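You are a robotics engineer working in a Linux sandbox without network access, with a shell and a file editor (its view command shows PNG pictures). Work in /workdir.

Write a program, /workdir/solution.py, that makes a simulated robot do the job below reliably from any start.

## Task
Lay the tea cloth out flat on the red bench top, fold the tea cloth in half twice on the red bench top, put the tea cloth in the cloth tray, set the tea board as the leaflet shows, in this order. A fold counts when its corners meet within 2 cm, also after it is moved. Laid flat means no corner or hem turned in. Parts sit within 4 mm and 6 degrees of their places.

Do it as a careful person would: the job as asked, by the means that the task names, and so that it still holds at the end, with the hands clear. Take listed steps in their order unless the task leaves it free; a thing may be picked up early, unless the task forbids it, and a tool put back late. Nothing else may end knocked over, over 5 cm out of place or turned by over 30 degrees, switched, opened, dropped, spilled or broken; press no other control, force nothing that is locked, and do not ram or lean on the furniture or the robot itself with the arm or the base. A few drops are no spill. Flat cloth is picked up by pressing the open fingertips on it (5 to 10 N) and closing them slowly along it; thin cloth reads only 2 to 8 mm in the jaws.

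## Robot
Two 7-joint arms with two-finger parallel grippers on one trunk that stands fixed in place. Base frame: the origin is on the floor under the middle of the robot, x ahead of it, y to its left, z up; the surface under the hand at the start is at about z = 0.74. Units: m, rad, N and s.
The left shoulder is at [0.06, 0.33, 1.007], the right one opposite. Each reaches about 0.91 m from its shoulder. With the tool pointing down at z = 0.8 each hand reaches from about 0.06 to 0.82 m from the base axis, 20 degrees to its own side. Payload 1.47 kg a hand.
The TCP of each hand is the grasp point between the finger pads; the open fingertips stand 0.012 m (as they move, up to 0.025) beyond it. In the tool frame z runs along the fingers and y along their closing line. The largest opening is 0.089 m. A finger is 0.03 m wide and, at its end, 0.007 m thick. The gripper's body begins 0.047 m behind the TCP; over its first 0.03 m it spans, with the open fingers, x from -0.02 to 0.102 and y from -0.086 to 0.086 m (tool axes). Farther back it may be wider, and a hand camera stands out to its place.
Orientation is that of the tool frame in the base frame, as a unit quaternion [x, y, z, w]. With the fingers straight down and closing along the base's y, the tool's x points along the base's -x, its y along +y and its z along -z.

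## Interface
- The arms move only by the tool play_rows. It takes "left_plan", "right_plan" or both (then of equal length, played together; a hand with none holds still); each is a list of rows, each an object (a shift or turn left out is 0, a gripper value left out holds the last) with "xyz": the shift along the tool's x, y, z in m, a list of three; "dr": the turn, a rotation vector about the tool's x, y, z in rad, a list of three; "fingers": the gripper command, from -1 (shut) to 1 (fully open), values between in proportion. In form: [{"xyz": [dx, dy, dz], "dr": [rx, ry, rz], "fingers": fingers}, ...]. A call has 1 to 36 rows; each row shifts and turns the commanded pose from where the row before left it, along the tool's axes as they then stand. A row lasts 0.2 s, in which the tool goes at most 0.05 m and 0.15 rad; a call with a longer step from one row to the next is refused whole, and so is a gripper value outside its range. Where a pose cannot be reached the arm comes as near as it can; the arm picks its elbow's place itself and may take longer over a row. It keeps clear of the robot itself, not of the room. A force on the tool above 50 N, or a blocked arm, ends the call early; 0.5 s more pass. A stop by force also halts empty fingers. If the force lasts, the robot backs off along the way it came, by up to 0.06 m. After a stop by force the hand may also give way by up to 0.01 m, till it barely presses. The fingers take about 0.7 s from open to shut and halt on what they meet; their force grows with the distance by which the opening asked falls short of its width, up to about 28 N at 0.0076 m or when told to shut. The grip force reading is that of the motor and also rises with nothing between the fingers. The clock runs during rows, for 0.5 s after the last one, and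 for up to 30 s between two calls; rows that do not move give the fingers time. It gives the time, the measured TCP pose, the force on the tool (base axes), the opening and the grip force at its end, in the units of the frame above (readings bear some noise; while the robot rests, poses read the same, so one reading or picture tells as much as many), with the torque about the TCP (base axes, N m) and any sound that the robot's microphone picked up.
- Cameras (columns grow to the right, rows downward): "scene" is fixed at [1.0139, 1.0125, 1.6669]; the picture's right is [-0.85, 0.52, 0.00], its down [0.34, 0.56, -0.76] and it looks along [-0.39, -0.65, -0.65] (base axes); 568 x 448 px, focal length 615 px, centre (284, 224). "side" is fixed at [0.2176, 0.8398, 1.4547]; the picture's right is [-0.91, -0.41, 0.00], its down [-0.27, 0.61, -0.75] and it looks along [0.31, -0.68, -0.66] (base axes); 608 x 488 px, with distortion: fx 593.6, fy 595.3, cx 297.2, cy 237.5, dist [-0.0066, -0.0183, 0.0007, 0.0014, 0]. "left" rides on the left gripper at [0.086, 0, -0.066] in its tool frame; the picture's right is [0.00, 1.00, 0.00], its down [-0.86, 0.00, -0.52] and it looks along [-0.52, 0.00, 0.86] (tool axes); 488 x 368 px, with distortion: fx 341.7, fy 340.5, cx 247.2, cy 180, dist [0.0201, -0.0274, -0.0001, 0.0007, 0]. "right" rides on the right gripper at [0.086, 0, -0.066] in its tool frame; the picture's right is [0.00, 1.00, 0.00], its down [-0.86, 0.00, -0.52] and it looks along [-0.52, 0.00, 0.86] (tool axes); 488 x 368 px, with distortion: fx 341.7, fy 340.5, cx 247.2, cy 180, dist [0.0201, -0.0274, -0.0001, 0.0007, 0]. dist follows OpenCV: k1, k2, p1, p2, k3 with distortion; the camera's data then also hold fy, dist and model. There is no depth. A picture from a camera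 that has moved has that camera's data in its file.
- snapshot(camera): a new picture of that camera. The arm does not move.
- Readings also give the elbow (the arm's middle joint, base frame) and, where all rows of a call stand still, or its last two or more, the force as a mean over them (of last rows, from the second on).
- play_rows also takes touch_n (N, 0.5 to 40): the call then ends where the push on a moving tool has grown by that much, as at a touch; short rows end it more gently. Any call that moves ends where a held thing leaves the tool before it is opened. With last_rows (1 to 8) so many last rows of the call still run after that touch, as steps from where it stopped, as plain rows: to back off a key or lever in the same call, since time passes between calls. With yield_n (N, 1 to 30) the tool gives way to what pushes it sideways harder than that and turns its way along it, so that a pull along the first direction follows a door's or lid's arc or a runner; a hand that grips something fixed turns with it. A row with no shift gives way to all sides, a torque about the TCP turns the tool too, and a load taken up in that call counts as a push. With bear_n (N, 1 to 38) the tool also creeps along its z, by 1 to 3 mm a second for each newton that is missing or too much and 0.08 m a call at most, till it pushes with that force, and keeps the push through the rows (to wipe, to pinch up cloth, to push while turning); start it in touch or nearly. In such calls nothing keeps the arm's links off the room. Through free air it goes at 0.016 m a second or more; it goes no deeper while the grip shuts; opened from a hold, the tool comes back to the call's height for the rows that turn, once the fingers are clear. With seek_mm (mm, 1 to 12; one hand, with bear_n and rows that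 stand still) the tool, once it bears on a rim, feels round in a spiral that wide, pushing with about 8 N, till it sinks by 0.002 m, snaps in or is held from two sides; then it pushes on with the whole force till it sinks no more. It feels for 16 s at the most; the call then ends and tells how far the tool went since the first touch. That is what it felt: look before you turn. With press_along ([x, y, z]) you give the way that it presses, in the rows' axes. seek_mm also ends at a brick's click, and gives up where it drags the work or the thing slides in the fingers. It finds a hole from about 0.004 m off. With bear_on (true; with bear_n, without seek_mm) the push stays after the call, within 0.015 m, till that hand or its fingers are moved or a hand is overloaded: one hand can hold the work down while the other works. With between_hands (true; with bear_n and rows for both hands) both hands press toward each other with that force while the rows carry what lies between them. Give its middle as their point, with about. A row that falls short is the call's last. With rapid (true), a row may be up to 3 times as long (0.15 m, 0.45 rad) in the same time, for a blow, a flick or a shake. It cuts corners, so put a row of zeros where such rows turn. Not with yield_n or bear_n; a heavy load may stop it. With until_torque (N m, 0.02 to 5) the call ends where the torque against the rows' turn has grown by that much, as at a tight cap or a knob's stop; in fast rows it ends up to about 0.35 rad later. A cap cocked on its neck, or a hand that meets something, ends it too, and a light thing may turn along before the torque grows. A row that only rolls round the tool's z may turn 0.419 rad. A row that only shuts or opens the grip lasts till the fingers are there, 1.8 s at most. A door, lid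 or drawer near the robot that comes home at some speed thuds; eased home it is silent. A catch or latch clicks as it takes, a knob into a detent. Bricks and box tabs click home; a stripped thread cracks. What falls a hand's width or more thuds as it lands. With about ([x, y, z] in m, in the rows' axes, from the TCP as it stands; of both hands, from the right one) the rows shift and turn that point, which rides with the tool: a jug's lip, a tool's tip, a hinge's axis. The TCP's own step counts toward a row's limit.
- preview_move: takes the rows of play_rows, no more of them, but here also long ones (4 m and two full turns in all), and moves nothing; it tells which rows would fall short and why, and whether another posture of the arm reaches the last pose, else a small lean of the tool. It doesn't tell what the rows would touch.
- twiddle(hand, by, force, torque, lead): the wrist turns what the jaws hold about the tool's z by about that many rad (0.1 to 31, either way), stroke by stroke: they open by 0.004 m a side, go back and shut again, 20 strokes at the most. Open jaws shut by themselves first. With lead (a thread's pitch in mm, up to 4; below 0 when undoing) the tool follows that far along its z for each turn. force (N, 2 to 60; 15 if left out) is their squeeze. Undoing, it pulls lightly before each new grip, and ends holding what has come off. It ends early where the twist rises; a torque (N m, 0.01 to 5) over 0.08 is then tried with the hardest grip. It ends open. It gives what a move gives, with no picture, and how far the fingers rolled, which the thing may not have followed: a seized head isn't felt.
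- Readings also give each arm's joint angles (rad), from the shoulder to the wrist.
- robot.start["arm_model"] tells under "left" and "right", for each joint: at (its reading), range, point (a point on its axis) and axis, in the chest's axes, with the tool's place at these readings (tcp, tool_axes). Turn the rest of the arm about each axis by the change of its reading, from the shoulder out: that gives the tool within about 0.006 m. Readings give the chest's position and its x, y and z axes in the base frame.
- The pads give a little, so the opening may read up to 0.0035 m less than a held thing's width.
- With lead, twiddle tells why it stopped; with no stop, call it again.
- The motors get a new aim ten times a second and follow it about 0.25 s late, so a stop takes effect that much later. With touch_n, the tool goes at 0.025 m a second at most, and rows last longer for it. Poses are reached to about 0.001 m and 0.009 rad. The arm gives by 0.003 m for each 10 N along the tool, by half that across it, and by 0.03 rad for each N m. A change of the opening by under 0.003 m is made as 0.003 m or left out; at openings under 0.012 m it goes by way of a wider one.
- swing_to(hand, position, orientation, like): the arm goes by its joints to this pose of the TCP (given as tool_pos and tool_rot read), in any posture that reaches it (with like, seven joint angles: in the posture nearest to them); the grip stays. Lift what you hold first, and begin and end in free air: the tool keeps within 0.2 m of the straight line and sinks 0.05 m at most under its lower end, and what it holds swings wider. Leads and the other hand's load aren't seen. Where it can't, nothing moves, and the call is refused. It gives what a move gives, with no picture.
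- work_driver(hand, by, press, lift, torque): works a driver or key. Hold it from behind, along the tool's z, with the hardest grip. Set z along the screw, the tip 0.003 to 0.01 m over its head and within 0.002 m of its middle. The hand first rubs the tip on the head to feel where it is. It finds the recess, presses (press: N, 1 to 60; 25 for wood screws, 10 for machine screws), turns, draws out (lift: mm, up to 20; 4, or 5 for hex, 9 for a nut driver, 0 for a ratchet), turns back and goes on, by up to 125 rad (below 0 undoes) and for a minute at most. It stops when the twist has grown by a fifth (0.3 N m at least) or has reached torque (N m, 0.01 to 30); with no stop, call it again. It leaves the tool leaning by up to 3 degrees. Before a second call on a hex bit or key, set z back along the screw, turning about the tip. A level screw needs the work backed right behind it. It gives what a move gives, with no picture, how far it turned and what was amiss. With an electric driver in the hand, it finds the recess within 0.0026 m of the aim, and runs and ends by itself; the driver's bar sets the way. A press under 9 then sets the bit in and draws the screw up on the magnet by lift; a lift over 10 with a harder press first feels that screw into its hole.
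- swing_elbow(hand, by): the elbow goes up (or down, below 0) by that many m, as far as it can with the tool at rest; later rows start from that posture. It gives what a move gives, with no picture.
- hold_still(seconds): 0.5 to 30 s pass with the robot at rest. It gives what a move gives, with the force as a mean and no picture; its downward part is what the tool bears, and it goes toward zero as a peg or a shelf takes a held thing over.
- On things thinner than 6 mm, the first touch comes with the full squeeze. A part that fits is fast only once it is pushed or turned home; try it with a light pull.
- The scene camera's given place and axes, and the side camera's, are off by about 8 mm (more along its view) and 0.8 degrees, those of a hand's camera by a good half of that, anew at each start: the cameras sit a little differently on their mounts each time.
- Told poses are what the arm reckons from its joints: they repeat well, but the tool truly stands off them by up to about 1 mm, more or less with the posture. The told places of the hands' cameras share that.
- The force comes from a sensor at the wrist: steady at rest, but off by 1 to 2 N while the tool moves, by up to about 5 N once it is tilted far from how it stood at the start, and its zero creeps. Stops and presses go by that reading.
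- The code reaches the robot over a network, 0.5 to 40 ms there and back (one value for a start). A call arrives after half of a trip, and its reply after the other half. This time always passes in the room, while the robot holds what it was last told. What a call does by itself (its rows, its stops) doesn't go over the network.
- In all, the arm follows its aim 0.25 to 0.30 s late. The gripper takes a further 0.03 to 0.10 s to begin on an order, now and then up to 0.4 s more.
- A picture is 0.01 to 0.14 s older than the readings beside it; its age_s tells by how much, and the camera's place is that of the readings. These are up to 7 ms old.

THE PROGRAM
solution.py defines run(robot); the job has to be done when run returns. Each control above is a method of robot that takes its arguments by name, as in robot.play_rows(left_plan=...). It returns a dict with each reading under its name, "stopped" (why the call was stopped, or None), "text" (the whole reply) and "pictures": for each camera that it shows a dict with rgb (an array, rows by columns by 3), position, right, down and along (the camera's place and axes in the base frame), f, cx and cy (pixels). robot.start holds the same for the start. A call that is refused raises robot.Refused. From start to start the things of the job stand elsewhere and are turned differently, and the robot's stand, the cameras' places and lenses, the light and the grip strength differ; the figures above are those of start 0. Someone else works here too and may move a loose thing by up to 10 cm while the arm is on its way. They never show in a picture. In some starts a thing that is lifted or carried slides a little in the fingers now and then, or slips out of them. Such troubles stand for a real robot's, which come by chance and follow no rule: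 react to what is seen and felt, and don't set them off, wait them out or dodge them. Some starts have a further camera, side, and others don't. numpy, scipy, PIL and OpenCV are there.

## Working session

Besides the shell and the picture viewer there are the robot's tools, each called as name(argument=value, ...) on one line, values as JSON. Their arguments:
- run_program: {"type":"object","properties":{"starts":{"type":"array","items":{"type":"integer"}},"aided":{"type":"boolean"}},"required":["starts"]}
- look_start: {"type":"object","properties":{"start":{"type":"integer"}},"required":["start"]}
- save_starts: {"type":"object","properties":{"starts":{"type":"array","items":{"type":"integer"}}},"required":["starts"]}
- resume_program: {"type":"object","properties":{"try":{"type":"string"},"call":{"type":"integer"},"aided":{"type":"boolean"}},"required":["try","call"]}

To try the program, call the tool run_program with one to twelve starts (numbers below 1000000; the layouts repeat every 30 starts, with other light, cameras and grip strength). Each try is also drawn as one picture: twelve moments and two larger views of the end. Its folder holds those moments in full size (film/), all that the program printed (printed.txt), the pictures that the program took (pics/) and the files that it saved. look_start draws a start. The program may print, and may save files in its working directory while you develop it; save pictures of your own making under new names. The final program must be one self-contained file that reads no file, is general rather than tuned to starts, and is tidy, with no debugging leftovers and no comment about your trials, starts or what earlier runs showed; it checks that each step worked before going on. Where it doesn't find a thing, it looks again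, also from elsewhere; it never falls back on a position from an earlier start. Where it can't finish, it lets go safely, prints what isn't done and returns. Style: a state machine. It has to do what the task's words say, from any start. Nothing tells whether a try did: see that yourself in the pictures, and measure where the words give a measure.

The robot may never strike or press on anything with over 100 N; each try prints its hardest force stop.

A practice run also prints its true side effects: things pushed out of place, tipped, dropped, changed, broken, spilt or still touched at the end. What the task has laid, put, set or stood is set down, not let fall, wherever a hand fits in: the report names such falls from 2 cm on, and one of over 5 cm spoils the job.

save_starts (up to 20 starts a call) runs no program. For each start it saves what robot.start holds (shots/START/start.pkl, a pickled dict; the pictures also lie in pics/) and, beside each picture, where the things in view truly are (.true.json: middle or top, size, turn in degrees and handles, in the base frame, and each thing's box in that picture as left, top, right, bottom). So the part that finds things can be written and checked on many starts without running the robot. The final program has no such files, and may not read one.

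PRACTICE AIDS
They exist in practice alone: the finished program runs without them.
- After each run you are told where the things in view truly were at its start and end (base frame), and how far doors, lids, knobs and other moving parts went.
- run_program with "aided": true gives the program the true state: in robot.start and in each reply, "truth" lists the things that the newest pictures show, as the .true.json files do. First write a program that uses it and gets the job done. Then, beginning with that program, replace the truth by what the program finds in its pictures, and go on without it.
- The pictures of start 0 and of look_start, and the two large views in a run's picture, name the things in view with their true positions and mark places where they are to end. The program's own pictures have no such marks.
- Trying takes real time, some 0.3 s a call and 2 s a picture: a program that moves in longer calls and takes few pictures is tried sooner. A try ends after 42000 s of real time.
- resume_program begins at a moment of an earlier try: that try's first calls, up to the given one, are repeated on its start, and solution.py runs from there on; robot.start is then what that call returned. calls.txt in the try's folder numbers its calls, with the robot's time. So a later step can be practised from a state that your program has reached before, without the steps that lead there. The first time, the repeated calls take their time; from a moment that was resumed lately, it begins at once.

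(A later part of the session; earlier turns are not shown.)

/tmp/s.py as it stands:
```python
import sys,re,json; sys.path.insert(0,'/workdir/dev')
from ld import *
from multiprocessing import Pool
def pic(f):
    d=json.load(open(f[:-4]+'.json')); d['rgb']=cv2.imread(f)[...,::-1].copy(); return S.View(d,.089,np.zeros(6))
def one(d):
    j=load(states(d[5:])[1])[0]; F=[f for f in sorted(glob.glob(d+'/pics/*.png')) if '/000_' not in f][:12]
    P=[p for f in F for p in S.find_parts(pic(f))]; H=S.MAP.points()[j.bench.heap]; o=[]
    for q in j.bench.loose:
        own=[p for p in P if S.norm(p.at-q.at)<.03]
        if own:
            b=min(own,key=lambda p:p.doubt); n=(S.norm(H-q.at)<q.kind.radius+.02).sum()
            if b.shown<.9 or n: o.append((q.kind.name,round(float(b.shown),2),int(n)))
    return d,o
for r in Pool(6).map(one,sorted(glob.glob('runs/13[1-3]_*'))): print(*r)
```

```bash
cd /workdir; sed -n 1,30p dev/m_cloth.py; sed -n 136,212p dev/m_cloth.py; sed -n 292,412p dev/m_cloth.py; sed -n 712,883p dev/m_cloth.py
```

```text
CLOTH_SIDE = 0.295
CHECK = 0.0297
FIRST_STRIPES = np.array([0.003, 0.025])  # how far from a hem the first stripe of the check may lie
SHUT_TIP = tip_length(0.003)
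PLEAT, SMALL_PLEAT = 0.055, 0.044
HEM_INSET = 0.014
BLUNT = 0.0105
TOW_RANGE = 0.085
SIDE_OPENING = 0.06
FLAP_IN_JAWS = np.array([0.73, 0.56, -0.0163])  # how far the hem lands beyond the jaws, by the cloth that is missing outside them and that shows in them
FLAP_TRACK = (  # in the second fold: how far the hand still has to go, its shift to the first fold, its height and its lean
    (0.18, 0, 0.05, 0.4), (0.13, 0, 0.05, 0.2), (0.06, 0, 0.042, 0.1), (0.015, 0.0015, 0.028, -0.1), (0, 0.0025, 0.018, -0.45))


def tips_at(hand, xy, height, yaw, lean=(0, 0)):
    """The pose with the shut fingertips at a height over a place of the bench."""
    return pose_at(hand, above(xy, height), yaw, lean, beyond=SHUT_TIP)


def splay(hand, way):
    """The lean about a line along which both hands work that keeps each arm on its own side."""
    return -0.25 * SIDE[hand] * way[0] * across(way)


def level_lean(hand, xy, yaw, lean):
    """A lean together with what a far place needs, made about the closing line so that both fingertips stay level."""
    outward = tips_at(hand, xy, 0, yaw, lean)[4:] - lean
    return heading(yaw) * np.clip(heading(yaw) @ lean + outward @ outward / (outward @ heading(yaw) + 1e-9), -0.6, 0.6)




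class Sight:
    """The cloth as it lies in a picture."""

    def __init__(self, view, grid, allowed, level):
        image, shown = view.plan(grid, BENCH_Z + level)
        mask = largest(ndimage.binary_fill_holes(cloth_cells(view, grid, level) & allowed))
        self.area = mask.sum() * grid.cell ** 2
        if self.area < 0.004:
            raise Trouble("the cloth is not in view")
        self.edge = outline_of(mask, grid)
        light = np.log(image[..., 0] + np.float32(10))
        self.beat, self.stripes = beat_along(self.edge, light, grid), stripes_from(self.edge, light, grid)
        self.centre = grid.points()[mask].mean(0)
        self.weave = weave_of(grid.points()[mask][::3], light[mask][::3])
        depth = ndimage.distance_transform_edt(mask)
        self.core = grid.points()[depth > 0.8 * depth.max()]
        self.inner = grid.points()[depth > min(0.028 / grid.cell, 0.8 * depth.max())]
        room = ndimage.distance_transform_edt(shown & allowed) * grid.cell
        self.corners = [c for c in corners_of(self.edge) if grid.sample(room, c.at) > 0.004]
        self.quad = quad_of(self.edge)
        self.sides = norm(self.quad - np.roll(self.quad, 1, 0))
        self.middles = (self.quad + np.roll(self.quad, 1, 0)) / 2
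        self.tips, self.cuts = map(np.array, zip(*[self.corner_near(i) for i in range(4)]))

    def corner_near(self, i):
        """Where the hems at a corner of the quad meet, and how far short of that the cloth ends."""
        corner = self.quad[i]
        out = unit(unit(corner - self.quad[i - 1]) + unit(corner - self.quad[i - 3]))
        at = np.argmax(self.edge @ out)
        lines = [fit_line(self.edge[(at + way * np.arange(14, 34)) % len(self.edge)]) for way in (1, -1)]
        if abs(lines[0][1] @ lines[1][1]) > 0.6:
            return corner, max((corner - self.edge[at]) @ out, 0.02)
        tip = crossing(*lines)
        return tip, max((tip - self.edge[at]) @ out, (corner - self.edge[at]) @ out - 0.003)

    def dent(self):
        """How far the outline falls back from the quad, away from its corners."""
        inward = np.array([(self.edge - p) @ across(unit(q - p)) for p, q in zip(self.quad, np.roll(self.quad, -1, 0))])
        return abs(inward).min(0)[norm(self.edge[:, None] - self.quad).min(1) > 0.02].max()

    def open_share(self):
        return self.area / CLOTH_SIDE ** 2

    def blunt_towards(self, way):
        """How much more is missing at the corners on the side that a way points to than at the others."""
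        return np.sign((self.quad - self.centre) @ way) @ np.clip(self.cuts - 0.007, 0, 0.03)

    def hem_fit(self, way):
        """How well the stripes fit a hem on the side that a way points to."""
        side = ((self.edge - self.centre) @ way > 0) & (abs((self.edge - self.centre) @ across(way)) < 0.09)
        return (self.stripes[side].mean() * np.exp(-2j * PI * FIRST_STRIPES / CHECK)).real.max()

    def short_towards(self, way):
        """How short the cloth is along a way, weighted by how likely it is turned under on that side."""
        doubt = np.clip(0.7 + 4 * (self.hem_fit(-way) - self.hem_fit(way)), -0.5, 1.3)
        return doubt * np.clip(CLOTH_SIDE - 0.012 - np.ptp(self.edge @ way), 0, 0.03)

    def corner_gap(self, bearing):
        """How far apart the corners of the folded cloth show in its outline, if its first fold faces about this way."""
        ways = self.middles - np.roll(self.middles, 2, 0)
        way = unit(ways[np.argmax(ways @ heading(bearing))])
        tips = [self.edge[np.argmax(self.edge @ (left * across(way) - back * way))] for left, back in ((1, 0.3), (0.3, 1))]
        return norm(tips[0] - tips[1])

    def is_flat(self):
        return self.open_share() > 0.97 and self.sides.min() > 0.285 and self.cuts.max() < BLUNT and self.dent() < 0.008

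    def is_stack(self):
        return 0.12 < self.sides.min() and self.sides.max() < 0.175 and self.dent() < 0.02

    def is_folded(self, bearing):
        neat = self.sides.max() < 0.158 and np.ptp(self.sides) < 0.025 and self.dent() < 0.01
        return self.is_stack() and neat and self.corner_gap(bearing) < 0.0205

    def stretches(self):
class Cloth:
    """Looks at the cloth, pinches it and lets it go."""

    def __init__(self, arms, bench):
        self.arms, self.bench = arms, bench
        self.inward, self.missed = {}, False

    def look(self, hand, at, distance=0.5, level=0.002, within=None):
        grid = Grid(at - 0.3, at + 0.3, 0.0015)
        self.arms.move({hand: view_pose(above(at - [0.06 * distance, 0], 0), distance, PI, hand=hand)}, width=OPEN)
        view = self.arms.view(hand)
        sight = Sight(view, grid, within.distance(grid.points()) < 0.04 if within else self.bench.open_cells(grid), level)
        dbg(show_sight, self, view, sight, grid)
        return sight

    def retire(self, hands):
        self.arms.shift(hands, [0, 0, 0.1])
        if len(hands) > 1:
            self.unhook()
        self.arms.park(hands)

    def lift_off(self, hands):
        """Takes hands off the cloth, slowly at first, and opens them in case it has caught between the fingers."""
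        arms = self.arms
        if len(hands) > 1 and (arms.last["stopped"] or min(norm(arms.pull(hand)) for hand in hands) > 14):
            arms.nudge({hand: [0.0004 * arms.pull(hand)] * 2 for hand in hands})
        arms.nudge({hand: [np.array([0, 0, z]) for z in (0.0007,) * 5 + (0.01, 0.015)] for hand in hands})
        arms.grip(hands, 0.06)
        self.retire(hands)

    def unhook(self):
        """Parts the hands gently to feel whether the cloth has caught on both. If so, they point at each other and
        part again, so that it slips off the fingertips."""
        arms = self.arms
        for _ in range(3):
            if not arms.nudge({hand: [np.array([0, SIDE[hand] * 0.005, 0])] * 10 for hand in HANDS}, touch_n=4):
                return
            dbg(log, "UNHOOK", arms.pull("left"), arms.pull("right"))
            line = unit((arms.tip("left") - arms.tip("right"))[:2])
            arms.move({hand: [tips_at(hand, arms.tip(hand)[:2] + SIDE[hand] * far * line, 0.13, arms.pose(hand)[3], -SIDE[hand] * lean * line * [0.3, 1])
                              for far, lean in ((-0.01, 0.3), (0, 0.9), (0.05, 0.9), (0.05, 0.3))] for hand in HANDS}, step=0.01, touch_n=25)
            dbg(log, "  unhooked", arms.pull("left"), arms.pull("right"), arms.last["stopped"])

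    def holds(self, hand):
        return 0.0006 < self.arms.width(hand) < 0.012

    def let_go(self):
        """Lays down whatever hangs from the hands, and takes them away."""
        arms, zone = self.arms, self.bench.zone
        holders = [hand for hand in HANDS if self.holds(hand) and arms.tip(hand)[2] > BENCH_Z + 0.04]
        away = [hand for hand in HANDS if hand not in holders and norm(arms.pose(hand)[:3] - arms.rest[hand][:3]) > 0.03]
        for hand in away:
            arms.grip([hand], np.clip(arms.width(hand) + 0.02, 0.05, OPEN))
        for hand in sorted(away, key=lambda hand: -arms.pose(hand)[0]):
            arms.shift([hand], [0, 0, max(BENCH_Z + 0.16 - arms.pose(hand)[2], 0)], step=0.02, rapid=False)
            arms.park([hand])
        if holders:
            arms.move({hand: [tips_at(hand, zone + [far, SIDE[hand] * 0.1], high, arms.pose(hand)[3])
                              for far, high in ((0.05, 0.3), (0.02, 0.15), (-0.1, 0.03))] for hand in holders}, step=0.03, rapid=False)
            arms.grip(holders, 0.05)
            arms.shift(holders, [0, 0, 0.05], step=0.02, rapid=False)
            self.retire(holders)

    def grip_yaw(self, hand, place, way, turn=None):
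        """The yaw for jaws that close along a way; with a turn, they are to lay out the cloth afterwards."""
        ends = [] if turn is None else [self.bench.zone + [x, SIDE[hand] * 0.15] for x in (-0.15, 0.15)]
        changes = np.array([0] + [turn + easy_yaw(hand, place) - easy_yaw(hand, end) for end in ends])

        def cost(yaw):
            strain = abs(twist(hand, place, yaw) + changes).max()
            facing = heading(yaw + (turn or 0))
            distances, heights = self.bench.surroundings(place - 0.09 * heading(yaw))
            return (max(strain, 2.2) + 10 * max(strain - 2.8, 0) + max(facing[1] * SIDE[hand], 0) + 0.05 * facing[0]
                    + 100 * max(0.045 - distances[heights > 0.07].min(), 0))
        return min((angle_of(way) + PI / 2, angle_of(way) - PI / 2), key=cost)

    def strain(self, places, yaws, splayed=False):
        """How hard it is for both hands to work at these places at once."""
        gap = min(arm_gap({hand: tips_at(hand, places[hand], z, yaws[hand], splayed * splay(hand, across(heading(yaws[hand])))) for hand in HANDS})
                  for z in (0, 0.12))
        return 10 * sum(max(reach(hand, places[hand]) - 0.66, 0) for hand in HANDS) + 100 * max(-0.003 - gap, 0)

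    def pinch(self, grips, width, lead=1.0, lift=0.025, splayed=False):
        """Gathers a pleat. Each hand's grip is the place of its outer finger, the way to its inner
        finger and its yaw; with a lead of 1 the inner finger stays put, with 0 both move alike."""
        arms = self.arms
        ways = {}
        for hand, (place, inward, yaw) in grips.items():
            middle = place + inward * (width / 2 + 0.0035)
            lean = level_lean(hand, middle, yaw, splayed * splay(hand, inward))
            ways[hand] = [pose_at(hand, above(middle, z), yaw, lean, tip_length(width)) for z in (0.12, 0.035)]
        arms.cross(ways, width=width)
        for hand in grips:
            arms.shift([hand], [0, 0, BENCH_Z - 0.008 - arms.tip(hand)[2]], step=0.005, touch_n=3)
        self.inward.update({hand: rotation(arms.pose(hand)).T @ np.r_[grips[hand][1], 0] for hand in grips})
        self.slide_jaws(grips, np.r_[np.arange(width, 0.0125, -0.006), 0], lead, 9)
        arms.shift(grips, [0, 0, lift], step=0.0125, rapid=False)
        dbg(st, arms, "held", grips)
        if not all(self.holds(hand) for hand in grips):
            self.unpinch(grips, width, lead)
            raise Trouble("the pinch holds no cloth")

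    def slide_jaws(self, hands, widths, lead, force):
        plans = {hand: [{}, {}] + [{"fingers": finger_command(new), "xyz": (self.inward[hand] * lead * (old - new) / 2).tolist()}
                                   for old, new in zip(widths, widths[1:])] + [{}] for hand in hands}
        self.arms.play(plans, bear_n=force)

    def unpinch(self, hands, width=PLEAT, lead=1.0, floor=0.002):
        """Presses the pleats down and draws them out again."""
        arms = self.arms
        arms.move({hand: arms.pose(hand) + [0, 0, BENCH_Z + floor - arms.tip(hand)[2], 0, 0, 0] for hand in hands}, step=0.01)
        self.slide_jaws(hands, np.r_[0.003, np.arange(0.012, width + 0.008, 0.006)], lead, 6)
        arms.shift(hands, [0, 0, 0.04], step=0.02, rapid=False)

    def slip_off(self, hand, width, *then):
        """Opens a hand a little and draws it back along its fingers."""
        arms = self.arms
        arms.grip([hand], width)
        pose = arms.pose(hand)
        arms.move({hand: [pose - np.r_[0.033 * rotation(pose)[:, 2], 0, 0, 0], *then]}, step=0.02)

            self.pull_apart(sight.tips[i::2], sight.cuts[i::2])


class Strip:
    """The once-folded cloth. Places on it are given from its right loose corner: along the hems, and back to the fold."""

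    def __init__(self, corners):
        self.corners, self.along = corners, unit(corners[1] - corners[0])
        self.back = -across(self.along)

    def at(self, a, b):
        return self.corners[0] + a * self.along + b * self.back

    def holding(self, a, b, high, lean):
        """The pose in which the right hand keeps the short side square, with its fingers leaning along the hems."""
        slanted = rotation(np.r_[0, 0, 0, angle_of(-self.back), -0.33 * self.back])
        return tips_at("right", self.at(a, b), high, *attitude(Rot.from_rotvec(np.r_[lean * self.back, 0]).as_matrix() @ slanted))


class Folder(Cloth):
    """Folds the flat cloth and puts it away."""

    def fold_first(self, sight):
        """Lifts the middle line at both hems and lays the halves down together, keeping hold of it.
        Returns where the loose corners should lie."""
        arms = self.arms
        ends = {hand: sight.middles[np.argmax(SIDE[hand] * sight.middles[:, 1])] for hand in HANDS}
        line = unit(ends["left"] - ends["right"])
        ends = {hand: ends[hand] - SIDE[hand] * 0.012 * line for hand in HANDS}
        way, todo = across(line), HANDS
        for aside in (0, 0.003, -0.003):
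            self.pinch({hand: (ends[hand] + way * (aside - 0.0235), way, angle_of(-SIDE[hand] * line)) for hand in todo}, 0.04, 0, 0.01)
            todo = [hand for hand in todo if arms.width(hand) > 0.005]
            if not todo:
                break
            self.unpinch(todo, 0.04, 0)
        else:
            raise Trouble("the middle line does not come up cleanly")
        half = np.array([0, norm(ends["left"] - ends["right"]) / 2])
        track = lay_track(0.137, np.clip(self.bench.fold[0] - 0.41, 0.03, 0.06))
        ways = {}
        for hand in HANDS:
            lay = [tips_at(hand, self.bench.fold + SIDE[hand] * half - [far, 0], max(high, 0.02), -SIDE[hand] * PI / 2,
                           [-0.8 * (1 - (high - 0.01) / track[0][1]), 0]) for far, high in track]
            ways[hand] = [tips_at(hand, arms.tip(hand), 0.19, arms.pose(hand)[3]), lay[0] + [0, 0, 0.03, 0, 0, 0], *lay]
        arms.move({hand: way[:3] for hand, way in ways.items()}, step=0.03)
        arms.wait(0.5)
        arms.move({hand: way[3:] for hand, way in ways.items()}, step=0.02)
        return self.bench.fold + np.array([[-0.129, -CLOTH_SIDE / 2], [-0.129, CLOTH_SIDE / 2]])

    def loose_corners(self, expected):
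        """The loose corners at the right and the left end of the once-folded cloth."""
        corners = self.look("left", expected.mean(0) + [0.04, 0], 0.42).corners
        found = np.array([min([corner.at for corner in corners] + [place + 1], key=lambda at: norm(at - place)) for place in expected])
        dbg(log, "loose", found, "off", (found - expected) * 1000)
        if norm(found - expected).max() > 0.04:
            raise Trouble("the first fold is not clean")
        return found

    def take_side(self, corners):
        """The left hand raises the fold, so that the right can take the short side by its faces."""
        arms = self.arms
        self.slip_off("left", 0.016, tips_at("left", arms.tip("left") + [0.02, 0, 0], 0.12, -PI / 2))
        strip = Strip(self.loose_corners(corners))
        along, back, at = strip.along, strip.back, strip.at

        def ridge(a, b, high, lean=0.4):
            return tips_at("left", at(a, b), high, angle_of(-along), -0.5 * along - lean * back)

        def side(a, high=0.026):
            return pose_at("right", above(at(a, 0.077), high), angle_of(-back) + 1.2, 1.1 * along, tip_length(SIDE_OPENING))

        arms.move({"left": ridge(0.117, 0.135, 0.14)}, width=0.045)
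        arms.move({"right": tips_at("right", at(0.024, 0.107), 0.06, angle_of(along), -0.5 * back), "left": ridge(0.117, 0.135, 0.1)}, step=0.02)
        arms.move({"left": ridge(0.085, 0.11, 0.025)}, step=0.015)
        arms.grip(["left"], 0)
        dbg(st, arms, "ridge", ["left"])
        if not self.holds("left"):
            raise Trouble("the fold was missed")
        self.slip_off("right", 0.016, tips_at("right", at(-0.05, 0.13), 0.13, angle_of(along) + 0.3, 0.3 * along - 0.2 * back), side(-0.04, 0.1))
        arms.move({"left": ridge(0.091, 0.09, 0.068)}, step=0.015)
        for depth in (0.036, 0.045) * 3:
            arms.move({"right": side(-0.035, 0.04)}, width=SIDE_OPENING)
            dbg(side_shot, arms, "right", "raised")
            arms.move({"right": [side(-0.015), side(depth)]}, step=0.01)
            dbg(side_shot, arms, "right", "in")
            arms.grip(["right"], 0)
            dbg(st, arms, "side", ["right"])
            dbg(side_shot, arms, "right", "shut")
            if 0.0018 < arms.width("right") < 0.005:
                break
            arms.grip(["right"], SIDE_OPENING)
            arms.move({"right": side(-0.015)}, step=0.01, rapid=False)
        else:
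            raise Trouble("the short side was not taken whole")
        arms.move({"right": strip.holding(depth - 0.005, 0.055, 0.026, 0.7), "left": ridge(0.077, 0.122, 0.018, 0.6)}, step=0.01)
        self.slip_off("left", 0.02, ridge(0.177, 0.14, 0.15, 0))
        arms.shift(["right"], np.r_[-0.015 * along, 0], step=0.01)
        return strip.corners

    def fold_second(self, corners):
        """Turns over the short side that the right hand holds. Returns the middle of the folded cloth."""
        arms, strip = self.arms, Strip(self.loose_corners(corners))
        chord, length = strip.back @ (arms.tip("right")[:2] - strip.corners[0]), norm(strip.corners[1] - strip.corners[0])
        outside = norm(arms.tip("right")[:2] - strip.at(length, chord))
        dbg(log, "chord %.3f tip to far end %.3f length %.3f" % (chord, outside, length))
        dbg(side_shot, arms, "right", "flat")
        arms.park(["left"])
        end = length - FLAP_IN_JAWS @ [CLOTH_SIDE - outside, length - outside, 1]
        dbg(log, "flap end %.4f" % end)
        arms.move({"right": [strip.holding(end - to_go, chord + b, high, lean) for to_go, b, high, lean in FLAP_TRACK]}, step=0.02)
        dbg(scene_spread, arms, "held")
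        self.slip_off("right", 0.02, tips_at("right", strip.at(end + 0.04, chord + 0.02), 0.11, angle_of(-strip.back)))
        self.retire(["right"])
        return strip.at(0.75 * length, CLOTH_SIDE / 4)

    def check(self, at, bearing, tray=None):
        """Looks whether the cloth lies cleanly folded, in doubt twice. Returns the verdict and the sight."""
        for distance in (0.35, 0.3):
            sight = self.look("left", at, distance, 0.013 if tray else 0.008, tray)
            dbg(log, "notch %.3f" % sight.corner_gap(bearing))
            if sight.is_folded(bearing) and not (tray and (tray.distance(sight.edge).max() > 0.008 or sight.dent() > 0.006)):
                return True, sight
        return False, sight

    def pat_corners(self, sight):
        """Brushes the loose corners outward and presses them down."""
        arms = self.arms
        corner = sight.quad[np.argmax(sight.quad @ [-1, 1])]
        inward = unit(sight.centre - corner)
        yaw = self.grip_yaw("left", corner, inward)
        arms.move({"left": [tips_at("left", corner + far * inward, high, yaw) for far, high in ((0.055, 0.1), (0.055, 0.018), (0.018, 0.016))]}, width=0)
        arms.shift(["left"], [0, 0, -0.02], step=0.004, touch_n=3)
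        arms.nudge({"left": [np.zeros(3)] * 10}, bear_n=6)
        self.lift_off(["left"])

    def squeeze_edge(self, edge, way, yaw):
        """Takes all layers at an edge, with one finger on them and the other on the bench. A thin grip, which
        may let the lower ones go, is taken anew. Returns how far in it holds."""
        arms = self.arms
        for depth, least in ((0.043, 0.0067), (0.047, 0.0067), (0.043, 0.005), (0.05, 0.005)):
            width = depth + 0.008
            middle = edge + way * (depth - width / 2)
            arms.move({"left": [pose_at("left", above(middle, z), yaw, 0.1 * way, tip_length(width)) for z in (0.08, 0.035)]}, width=width)
            arms.shift(["left"], [0, 0, BENCH_Z - 0.008 - arms.tip("left")[2]], step=0.005, touch_n=3)
            self.inward["left"] = rotation(arms.pose("left")).T @ np.r_[way, 0]
            self.slide_jaws(["left"], np.r_[np.arange(width, 0.0125, -0.004), 0], 1, 7)
            dbg(st, arms, "shut", ["left"])
            arms.shift(["left"], [0, 0, 0.015], step=0.0075)
            dbg(st, arms, "edge", ["left"])
            if least < arms.width("left") < 0.011:
                return depth
            self.unpinch(["left"], width, 1, 0.004)
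        raise Trouble("the grip does not hold all layers")

    def stow(self, edge, places, yaws):
        """Takes the folded cloth by the edge of its first fold and draws it over the bench and the tray's rim."""
        arms = self.arms
        ways = np.c_[np.cos(yaws), np.sin(yaws)]
        arms.move({"left": tips_at("left", edge, 0.14, yaws[0] + PI / 2)})
        depth = self.squeeze_edge(edge, -ways[0], yaws[0] + PI / 2)
        spots = places + ((arms.tip("left")[:2] - places[0]) @ ways[0]) * ways
        to_go = np.r_[np.cumsum(norm(np.diff(spots, axis=0))[::-1])[::-1], 0]
        heights = np.interp(to_go, [0, 0.03, 0.08, 0.2, 0.28], [0.016, 0.04, 0.06, 0.06, 0.02])
        leans = np.interp(heights, [0.016, 0.06], [-0.1, 0.6])[:, None] * ways
        poses = [tips_at("left", *stage) for stage in zip(spots, heights, yaws + PI / 2, leans)]
        dbg(log, "stow q", np.array(arms.last["left_joint angles"][:3]))
        try:
            arms.move({"left": poses[1:]}, step=0.02)
        finally:
            dbg(log, "in tray q", np.array(arms.last["left_joint angles"][:3]))
            self.unpinch(["left"], depth + 0.004, 1, 0.009)
```

```bash
cd /workdir; cat dev/snaps.py dev/looks.py dev/trayl.py dev/ver.py dev/ed.py dev/mont.py; ls runs/158_start730/pics | head -100 | tr '\n' ' '; diff dev_156/m_cloth.py dev/m_cloth.py; diff dev_146/m_cloth.py dev_156/m_cloth.py | head -80
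```

```text
"""snaps.py RUN cols scale call call-call ...: montage of the snapshots of a clean run by call number"""
import sys,glob; sys.path.insert(0,'/workdir/dev')
from mont import mont
def files(run):
    F=sorted(glob.glob('/workdir/runs/%s/pics/*.png'%run),key=lambda f:int(f.split('/')[-1].split('_')[0])); F=[f for f in F if '/000_' not in f]
    calls=[l.split() for l in open('/workdir/runs/%s/calls.txt'%run) if 'snapshot' in l]
    return {int(c[0]):(f,c[1]) for f,c in zip(F,calls)}
if __name__=='__main__':
    D=files(sys.argv[1]); N=[]
    for a in sys.argv[4:]:
        a=[int(x) for x in a.split('-')]; N+=[n for n in D if a[0]<=n<=a[-1]]
    mont([D[n][0] for n in N],'/workdir/view/a.png',int(sys.argv[2]),float(sys.argv[3]),['%d %ss %s'%(n,D[n][1],D[n][0].split('/')[-1][:-4]) for n in N])
"""looks.py RUN kind cols size [from to]: montage of the cloth looks of a clean run; kind j = judge looks, s = stack looks"""
import sys,json,glob; sys.path.insert(0,'/workdir/dev')
from ld import *
run,kind,cols,size=sys.argv[1],sys.argv[2],int(sys.argv[3]),int(sys.argv[4]); lo,hi=map(int,sys.argv[5:7]) if len(sys.argv)>5 else (0,99999)
def view(f):
    p=json.load(open(f)); p['rgb']=cv2.imread(f[:-4]+'png')[...,::-1].copy(); return S.View(p,.089)
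ims=[]
F=sorted(glob.glob('/workdir/runs/%s/pics/*.json'%run),key=lambda f:int(f.split('/')[-1].split('_')[0])); F=[f for f in F if '/000_' not in f and 'true' not in f]
calls=[l.split() for l in open('/workdir/runs/%s/calls.txt'%run) if 'snapshot' in l]
for f,c in zip(F,calls):
    if 'left' not in f or not lo<=int(c[0])<=hi: continue
    p=json.load(open(f)); e,a=np.array(p['position']),np.array(p['along']); d=(.74-e[2])/a[2]; at=(e+d*a)[:2]+[.06*d,0]
    k='j' if abs(d-.53)<.006 else 's' if min(abs(d-.35),abs(d-.3),abs(d-.42))<.004 else ''
    if not k or k not in kind: continue
    h=.25 if k=='j' or d>.4 else .15; G=S.Grid(at-h,at+h,2*h/size); v=view(f); im=v.plan(G,.745)[0][::-1,::-1,::-1][:size,:size].copy()
    cv2.putText(im,'%s %ss'%(c[0],c[1][:-2]),(2,12),0,.42,(0,255,255),1); ims.append(im); print(c[0],f.split('/')[-1],end='; ')
ims+=[0*ims[0]]*(-len(ims)%cols)
cv2.imwrite('/workdir/view/a.png',np.vstack([np.hstack(ims[i:i+cols]) for i in range(0,len(ims),cols)]))
"""trayl.py RUNPREFIX: last tray look of each clean run, with the measures"""
import sys,json,glob; sys.path.insert(0,'/workdir/dev')
from ld import *
from snaps import files
def view(f):
    p=json.load(open(f)); p['rgb']=cv2.imread(f[:-4]+'png')[...,::-1].copy(); return S.View(p,.089)
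def last_looks(run):
    out=[]
    for n,(f,t) in files(run).items():
        f=f[:-3]+'json'
        if 'left' not in f: continue
        p=json.load(open(f)); e,a=np.array(p['position']),np.array(p['along']); d=(.74-e[2])/a[2]; at=(e+d*a)[:2]+[.06*d,0]
        if min(abs(d-.35),abs(d-.3))<.003 and abs(p['right'][1])>.97: out.append((n,f,at))
    return out
if __name__=='__main__':
  ims=[]
  for d in sorted(sum([glob.glob('/workdir/runs/%s*'%a) for a in sys.argv[1:]],[])):
    run=d.split('/')[-1]
    for n,f,at in last_looks(run)[::-1]:
        v=view(f); G=S.Grid(at-.3,at+.3,.0015)
        try: s=S.Sight(v,G,S.norm(G.points()-at)<.15,.013)
        except Exception as e: continue
        if not s.is_stack(): continue
        ways=s.middles-np.roll(s.middles,2,0)
        print(run,n,np.round(1000*s.sides),'dent %.1f'%(1000*s.dent()),'gaps',[(round(S.angle_of(w),1),round(1000*s.corner_gap(S.angle_of(w)),1)) for w in ways],'diag',np.round(1000*S.norm(s.quad[:2]-s.quad[2:])))
        G=S.Grid(s.centre-.11,s.centre+.11,.22/380); im=v.plan(G,.753)[0][::-1,::-1,::-1][:380,:380].copy(); cv2.putText(im,run,(2,12),0,.42,(0,255,255),1); ims.append(im); break
  cols=4; ims+=[0*ims[0]]*(-len(ims)%cols)
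  cv2.imwrite('/workdir/view/a.png',np.vstack([np.hstack(ims[i:i+cols]) for i in range(0,len(ims),cols)]))
import numpy as np, itertools, sys
def check(name, corners, board, turn, pot, caddy, cups, strainer, lid):
    c=np.array(corners); gap=max(np.linalg.norm(a-b) for a,b in itertools.combinations(c,2))
    best=None
    for t in (turn, turn+180):
        a=np.radians(t); R=np.array([[np.cos(a),-np.sin(a)],[np.sin(a),np.cos(a)]])
        at=lambda p: np.array(board)+R@p
        e=[np.linalg.norm(at([-.048,.038])-p) for p in (pot,strainer,lid)]+[np.linalg.norm(at([.048,.038])-caddy)]
        e+=[min(np.linalg.norm(at([x,-.038])-p) for p in cups) for x in (-.096,-.032,.032,.096)]
        if best is None or max(e)<max(best): best=e
    print(name,'corners %.1f mm'%(1000*gap),'parts',np.round(1000*np.array(best),1))
def edit(path, pairs):
    path='/workdir/dev/'+path; s=open(path).read()
    for old,new in pairs:
        if isinstance(old,tuple):
            i=s.index(old[0]); j=s.index(old[1],i+1) if old[1] else len(s); assert s.count(old[0])==1,old; s=s[:i]+new+s[j:]
        else:
            assert s.count(old)==1, (path, s.count(old), old); s=s.replace(old,new)
    open(path,'w').write(s)
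import sys, cv2, numpy as np
def mont(files, out, cols=3, scale=1.0, labels=None):
    ims=[]
    for i,f in enumerate(files):
        im=cv2.imread(f) if isinstance(f,str) else f
        if im is None: im=np.zeros((100,100,3),np.uint8)
        im=cv2.resize(im,None,fx=scale,fy=scale,interpolation=cv2.INTER_AREA if scale<1 else cv2.INTER_CUBIC)
        lab=labels[i] if labels else (f[-28:] if isinstance(f,str) else str(i))
        cv2.putText(im,lab,(4,14),0,0.45,(0,255,255),1)
        ims.append(im)
    h=max(i.shape[0] for i in ims); w=max(i.shape[1] for i in ims)
    rows=(len(ims)+cols-1)//cols
    M=np.zeros((rows*h,cols*w,3),np.uint8)
    for k,im in enumerate(ims):
        r,c=divmod(k,cols); M[r*h:r*h+im.shape[0],c*w:c*w+im.shape[1]]=im
    cv2.imwrite(out,M)
if __name__=='__main__':
    mont(sys.argv[4:],sys.argv[1],int(sys.argv[2]),float(sys.argv[3]))
000_left.json 000_left.png 000_right.json 000_right.png 000_scene.json 000_scene.png 000_side.json 000_side.png 006_left.json 006_left.png 008_right.json 008_right.png 012_left.json 012_left.png 014_right.json 014_right.png 017_left.json 017_left.png 020_right.json 020_right.png 023_left.json 023_left.png 025_right.json 025_right.png 029_left.json 029_left.png 031_right.json 031_right.png 035_left.json 035_left.png 037_right.json 037_right.png 045_left.json 045_left.png 049_left.json 049_left.png 052_left.json 052_left.png 056_left.json 056_left.png 059_left.json 059_left.png 063_left.json 063_left.png 068_right.json 068_right.png 080_left.json 080_left.png 082_right.json 082_right.png 086_left.json 086_left.png 088_right.json 088_right.png 092_left.json 092_left.png 094_right.json 094_right.png 097_left.json 097_left.png 100_right.json 100_right.png 103_left.json 103_left.png 105_right.json 105_right.png 109_left.json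 109_left.png 111_right.json 111_right.png 121_left.json 121_left.png 142_right.json 142_right.png 160_right.json 160_right.png 180_left.json 180_left.png 199_left.json 199_left.png 218_left.json 218_left.png 237_left.json 237_left.png 258_left.json 258_left.png 278_left.json 278_left.png 302_left.json 302_left.png 330_left.json 330_left.png 358_left.json 358_left.png 375_left.json 375_left.png 393_left.json 393_left.png 405_left.json 405_left.png 609c609,610
<         turn = side * PI / 2 + wrap(side * PI / 2 - angle_of(tuck.outward))
---
>         brink, over = bench.brink()
>         turn = wrap((angle_of(over) if tuck.depth else PI) - side * PI / 2) + wrap(side * PI / 2 - angle_of(tuck.outward))
613c614
<             out, home = [bench.near + 0.017 - turned(front, turn)[0], bench.zone[1], turn], bench.zone + [0.02 + depth / 2, 0]
---
>             out, home = np.r_[brink - (0.017 + turned(front, turn) @ over) * over, turn], bench.zone - (0.02 + depth / 2) * over
622c623
<         aside = across(worst.outward) * np.sign(worst.outward[1])
---
>         aside = across(worst.outward) * (-1 if self.bench.lane else np.sign(worst.outward[1]))
832c833
<             if sight.is_folded(bearing) and not (tray and tray.distance(sight.edge).max() > 0.008):
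---
>             if sight.is_folded(bearing) and not (tray and (tray.distance(sight.edge).max() > 0.008 or sight.dent() > 0.006)):
848c849,850
<         """Takes all layers at an edge, with one finger on them and the other on the bench. Returns how far in it holds."""
---
>         """Takes all layers at an edge, with one finger on them and the other on the bench. A thin grip, which
>         may let the lower ones go, is taken anew. Returns how far in it holds."""
850c852
<         for depth in (0.043, 0.05, 0.038):
---
>         for depth, least in ((0.043, 0.0067), (0.047, 0.0067), (0.043, 0.005), (0.05, 0.005)):
860c862
<             if 0.0028 < arms.width("left") < 0.011:
---
>             if least < arms.width("left") < 0.011:
308a309,310
>         if len(hands) > 1:
>             self.unhook()
314,315c316
<         taut = len(hands) > 1 and (arms.last["stopped"] or min(norm(arms.pull(hand)) for hand in hands) > 14)
<         if taut:
---
>         if len(hands) > 1 and (arms.last["stopped"] or min(norm(arms.pull(hand)) for hand in hands) > 14):
319,320d319
<         if taut:
<             self.unhook()
324c323,324
<         """Points the hands at each other and parts them, so that a cloth that was taut between them slips off the fingertips."""
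---
>         """Parts the hands gently to feel whether the cloth has caught on both. If so, they point at each other and
>         part again, so that it slips off the fingertips."""
326,329c326,333
<         dbg(log, "UNHOOK")
<         line = unit((arms.tip("left") - arms.tip("right"))[:2])
<         arms.move({hand: [tips_at(hand, arms.tip(hand)[:2] + SIDE[hand] * far * line, 0.13, arms.pose(hand)[3], -SIDE[hand] * lean * line * [0.3, 1])
<                           for far, lean in ((0, 0.3), (0.01, 0.9), (0.07, 0.9), (0.07, 0.3))] for hand in HANDS}, step=0.015, rapid=False)
---
>         for _ in range(3):
>             if not arms.nudge({hand: [np.array([0, SIDE[hand] * 0.005, 0])] * 10 for hand in HANDS}, touch_n=4):
>                 return
>             dbg(log, "UNHOOK", arms.pull("left"), arms.pull("right"))
>             line = unit((arms.tip("left") - arms.tip("right"))[:2])
>             arms.move({hand: [tips_at(hand, arms.tip(hand)[:2] + SIDE[hand] * far * line, 0.13, arms.pose(hand)[3], -SIDE[hand] * lean * line * [0.3, 1])
>                               for far, lean in ((-0.01, 0.3), (0, 0.9), (0.05, 0.9), (0.05, 0.3))] for hand in HANDS}, step=0.01, touch_n=25)
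>             dbg(log, "  unhooked", arms.pull("left"), arms.pull("right"), arms.last["stopped"])
```

```bash
cd /workdir; for d in runs/158_*; do echo $d $(stat -c %y $d/pics/000_left.png | cut -c12-19) $(stat -c %y $(ls -t $d/pics/*.png | head -1) | cut -c12-19) $(stat -c %y $d/film.png | cut -c12-19) $(tail -1 $d/calls.txt | cut -c1-20); done; python3 dev/trayl.py 158_ 2>&1 | cut -c1-220
```

```text
runs/158_start722 00:00:00 00:00:00 00:00:00 1510 3253.2 s play_r
runs/158_start726 00:00:00 00:00:00 00:00:00 880 1712.6 s play_ro
runs/158_start727 00:00:00 00:00:00 00:00:00 1128 2047.1 s swing_
runs/158_start728 00:00:00 00:00:00 00:00:00 636 1241.3 s play_ro
runs/158_start729 00:00:00 00:00:00 00:00:00 2022 4800.2 s play_r
runs/158_start730 00:00:00 00:00:00 00:00:00 684 1271.6 s play_ro
runs/158_start731 00:00:00 00:00:00 00:00:00 648 1290.1 s play_ro
runs/158_start734 00:00:00 00:00:00 00:00:00 706 1297.0 s play_ro
runs/158_start735 00:00:00 00:00:00 00:00:00 721 1372.9 s play_ro
runs/158_start736 00:00:00 00:00:00 00:00:00 603 1148.7 s swing_t
runs/158_start737 00:00:00 00:00:00 00:00:00 1209 2251.1 s play_r
runs/158_start738 00:00:00 00:00:00 00:00:00 714 1382.7 s play_ro
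clock 02:53:51
158_start722 1121 [143. 140. 141. 144.] dent 2.7 gaps [(2.7, np.float64(5.7)), (-2.1, np.float64(5.6)), (-0.5, np.float64(7.8)), (1.1, np.float64(4.8))] diag [203. 199.]
158_start726 407 [146. 151. 148. 150.] dent 2.1 gaps [(1.6, np.float64(7.7)), (3.1, np.float64(5.6)), (-1.5, np.float64(3.8)), (-0.0, np.float64(9.3))] diag [215. 206.]
158_start727 1055 [134. 151. 141. 138.] dent 3.6 gaps [(1.8, np.float64(5.7)), (-2.9, np.float64(17.3)), (-1.3, np.float64(3.8)), (0.2, np.float64(25.8))] diag [204. 195.]
158_start728 314 [141. 149. 144. 144.] dent 1.8 gaps [(2.8, np.float64(5.6)), (-1.9, np.float64(5.5)), (-0.3, np.float64(3.7)), (1.3, np.float64(8.3))] diag [206. 203.]
158_start729 1420 [140. 155. 140. 147.] dent 2.0 gaps [(3.1, np.float64(15.6)), (-1.6, np.float64(11.5)), (-0.1, np.float64(11.5)), (1.5, np.float64(8.1))] diag [203. 208.]
158_start730 392 [145. 151. 145. 148.] dent 1.9 gaps [(2.6, np.float64(9.5)), (-2.1, np.float64(5.7)), (-0.5, np.float64(3.9)), (1.1, np.float64(5.9))] diag [211. 206.]
158_start731 405 [145. 149. 139. 141.] dent 1.6 gaps [(2.7, np.float64(5.6)), (-2.0, np.float64(5.6)), (-0.4, np.float64(7.7)), (1.1, np.float64(15.1))] diag [206. 201.]
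158_start734 355 [147. 145. 150. 150.] dent 1.3 gaps [(1.6, np.float64(5.7)), (-3.0, np.float64(7.6)), (-1.5, np.float64(7.6)), (0.1, np.float64(5.8))] diag [208. 211.]
158_start735 388 [140. 150. 147. 147.] dent 1.9 gaps [(2.9, np.float64(7.7)), (-1.8, np.float64(5.7)), (-0.2, np.float64(3.9)), (1.3, np.float64(6.1))] diag [209. 205.]
158_start736 363 [143. 151. 146. 146.] dent 1.7 gaps [(2.9, np.float64(5.8)), (-1.8, np.float64(5.7)), (-0.2, np.float64(3.9)), (1.4, np.float64(6.7))] diag [209. 206.]
158_start737 495 [138. 148. 142. 141.] dent 2.1 gaps [(2.1, np.float64(3.9)), (-2.7, np.float64(5.7)), (-1.1, np.float64(5.6)), (0.5, np.float64(7.7))] diag [203. 198.]
158_start738 374 [149. 151. 139. 141.] dent 3.3 gaps [(3.1, np.float64(3.9)), (-1.6, np.float64(9.7)), (-0.1, np.float64(7.5)), (1.5, np.float64(13.4))] diag [204. 205.]
```

View /workdir/view/a.png

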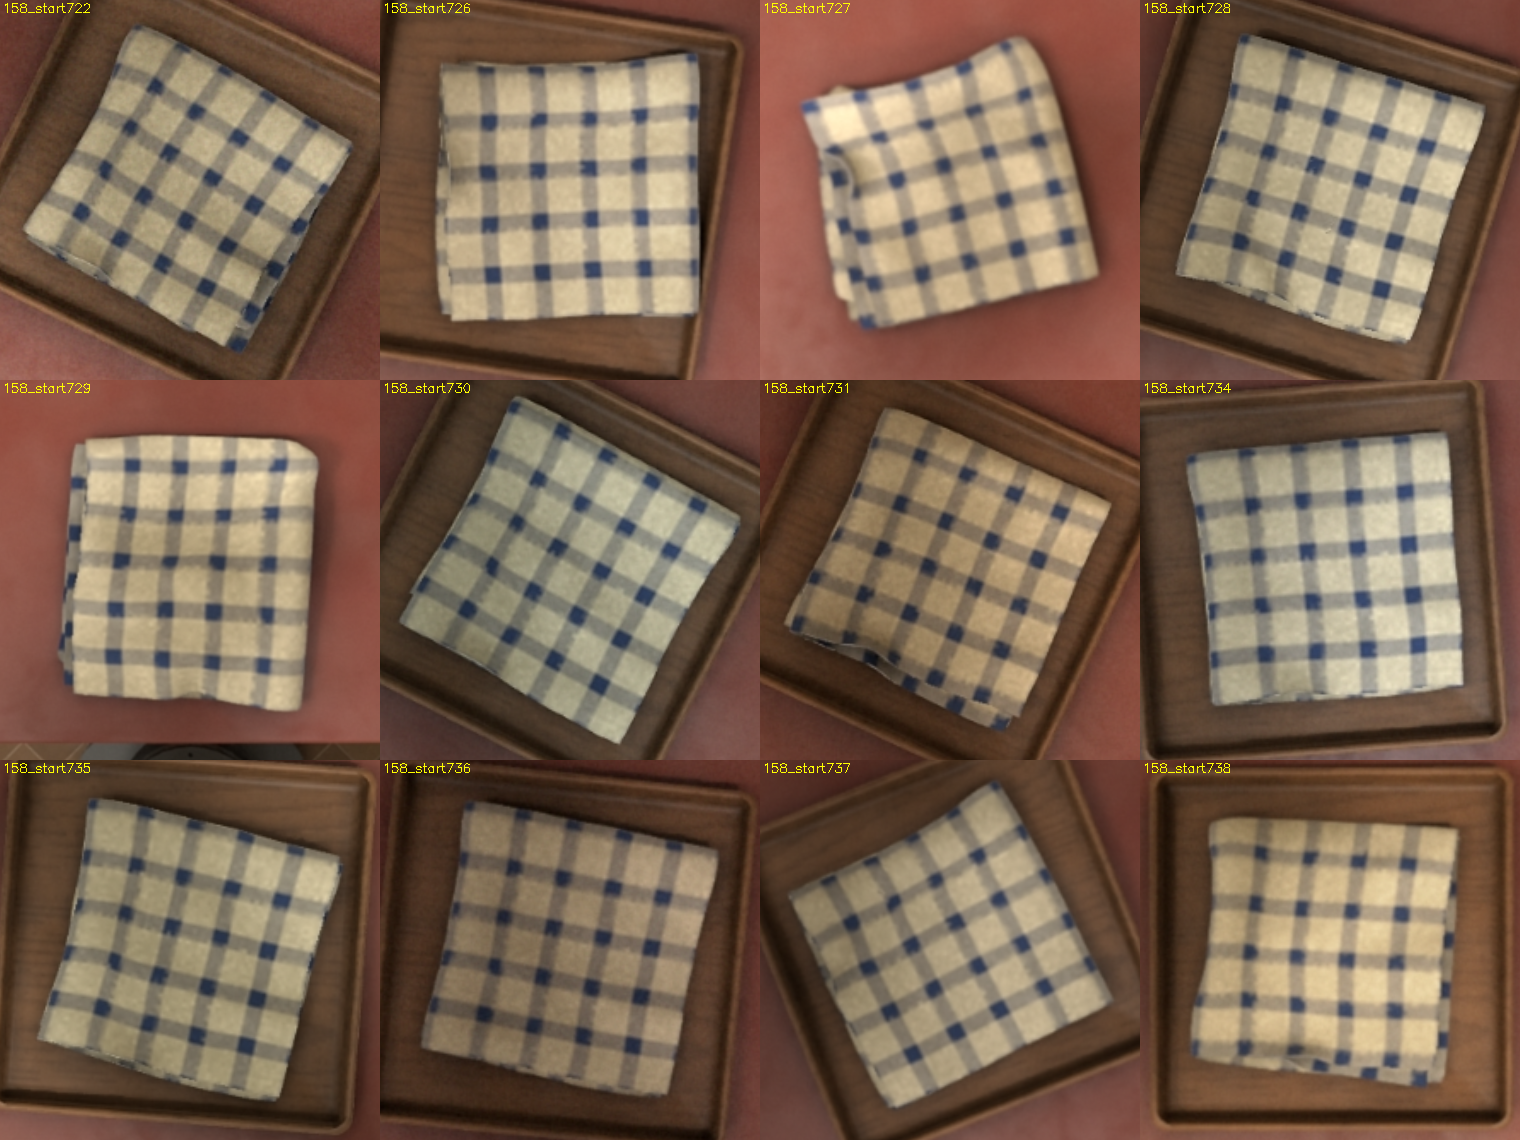

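```bash
cd /workdir; for s in 722 730 727 736 728; do (sed "s#/workdir/view/a.png#/workdir/view/s$s.png#" dev/looks.py > /tmp/l$s.py; python3 /tmp/l$s.py 158_start$s s 5 330 | tail -1; echo) & done; wait; python3 - <<'E'
import cv2,numpy as np
ims=[cv2.imread('/workdir/view/s%d.png'%s) for s in (722,730,727,736,728)]
ims[2]=ims[2][:330]
print([i.shape for i in ims])
cv2.imwrite('/workdir/view/a.png',np.vstack(ims))
E
```

```text
329 375_left.json; 346 393_left.json; 357 405_left.json; 368 416_left.json; 374 423_left.json; 392 442_left.json; 
250 293_left.json; 267 311_left.json; 279 324_left.json; 290 336_left.json; 296 342_left.json; 314 361_left.json; 
300 346_left.json; 317 364_left.json; 327 375_left.json; 338 386_left.json; 344 393_left.json; 363 413_left.json; 
343 391_left.json; 360 409_left.json; 370 420_left.json; 381 431_left.json; 387 437_left.json; 465 518_left.json; 561 617_left.json; 642 700_left.json; 733 794_left.json; 814 876_left.json; 893 957_left.json; 974 1039_left.json; 1055 1122_left.json; 
425 477_left.json; 442 495_left.json; 454 507_left.json; 465 519_left.json; 471 525_left.json; 505 560_left.json; 508 563_left.json; 549 605_left.json; 552 608_left.json; 1059 1129_left.json; 1076 1146_left.json; 1086 1156_left.json; 1097 1168_left.json; 1103 1174_left.json; 1121 1192_left.json; 
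[(990, 1650, 3), (660, 1650, 3), (330, 1650, 3), (660, 1650, 3), (660, 1650, 3)]
```

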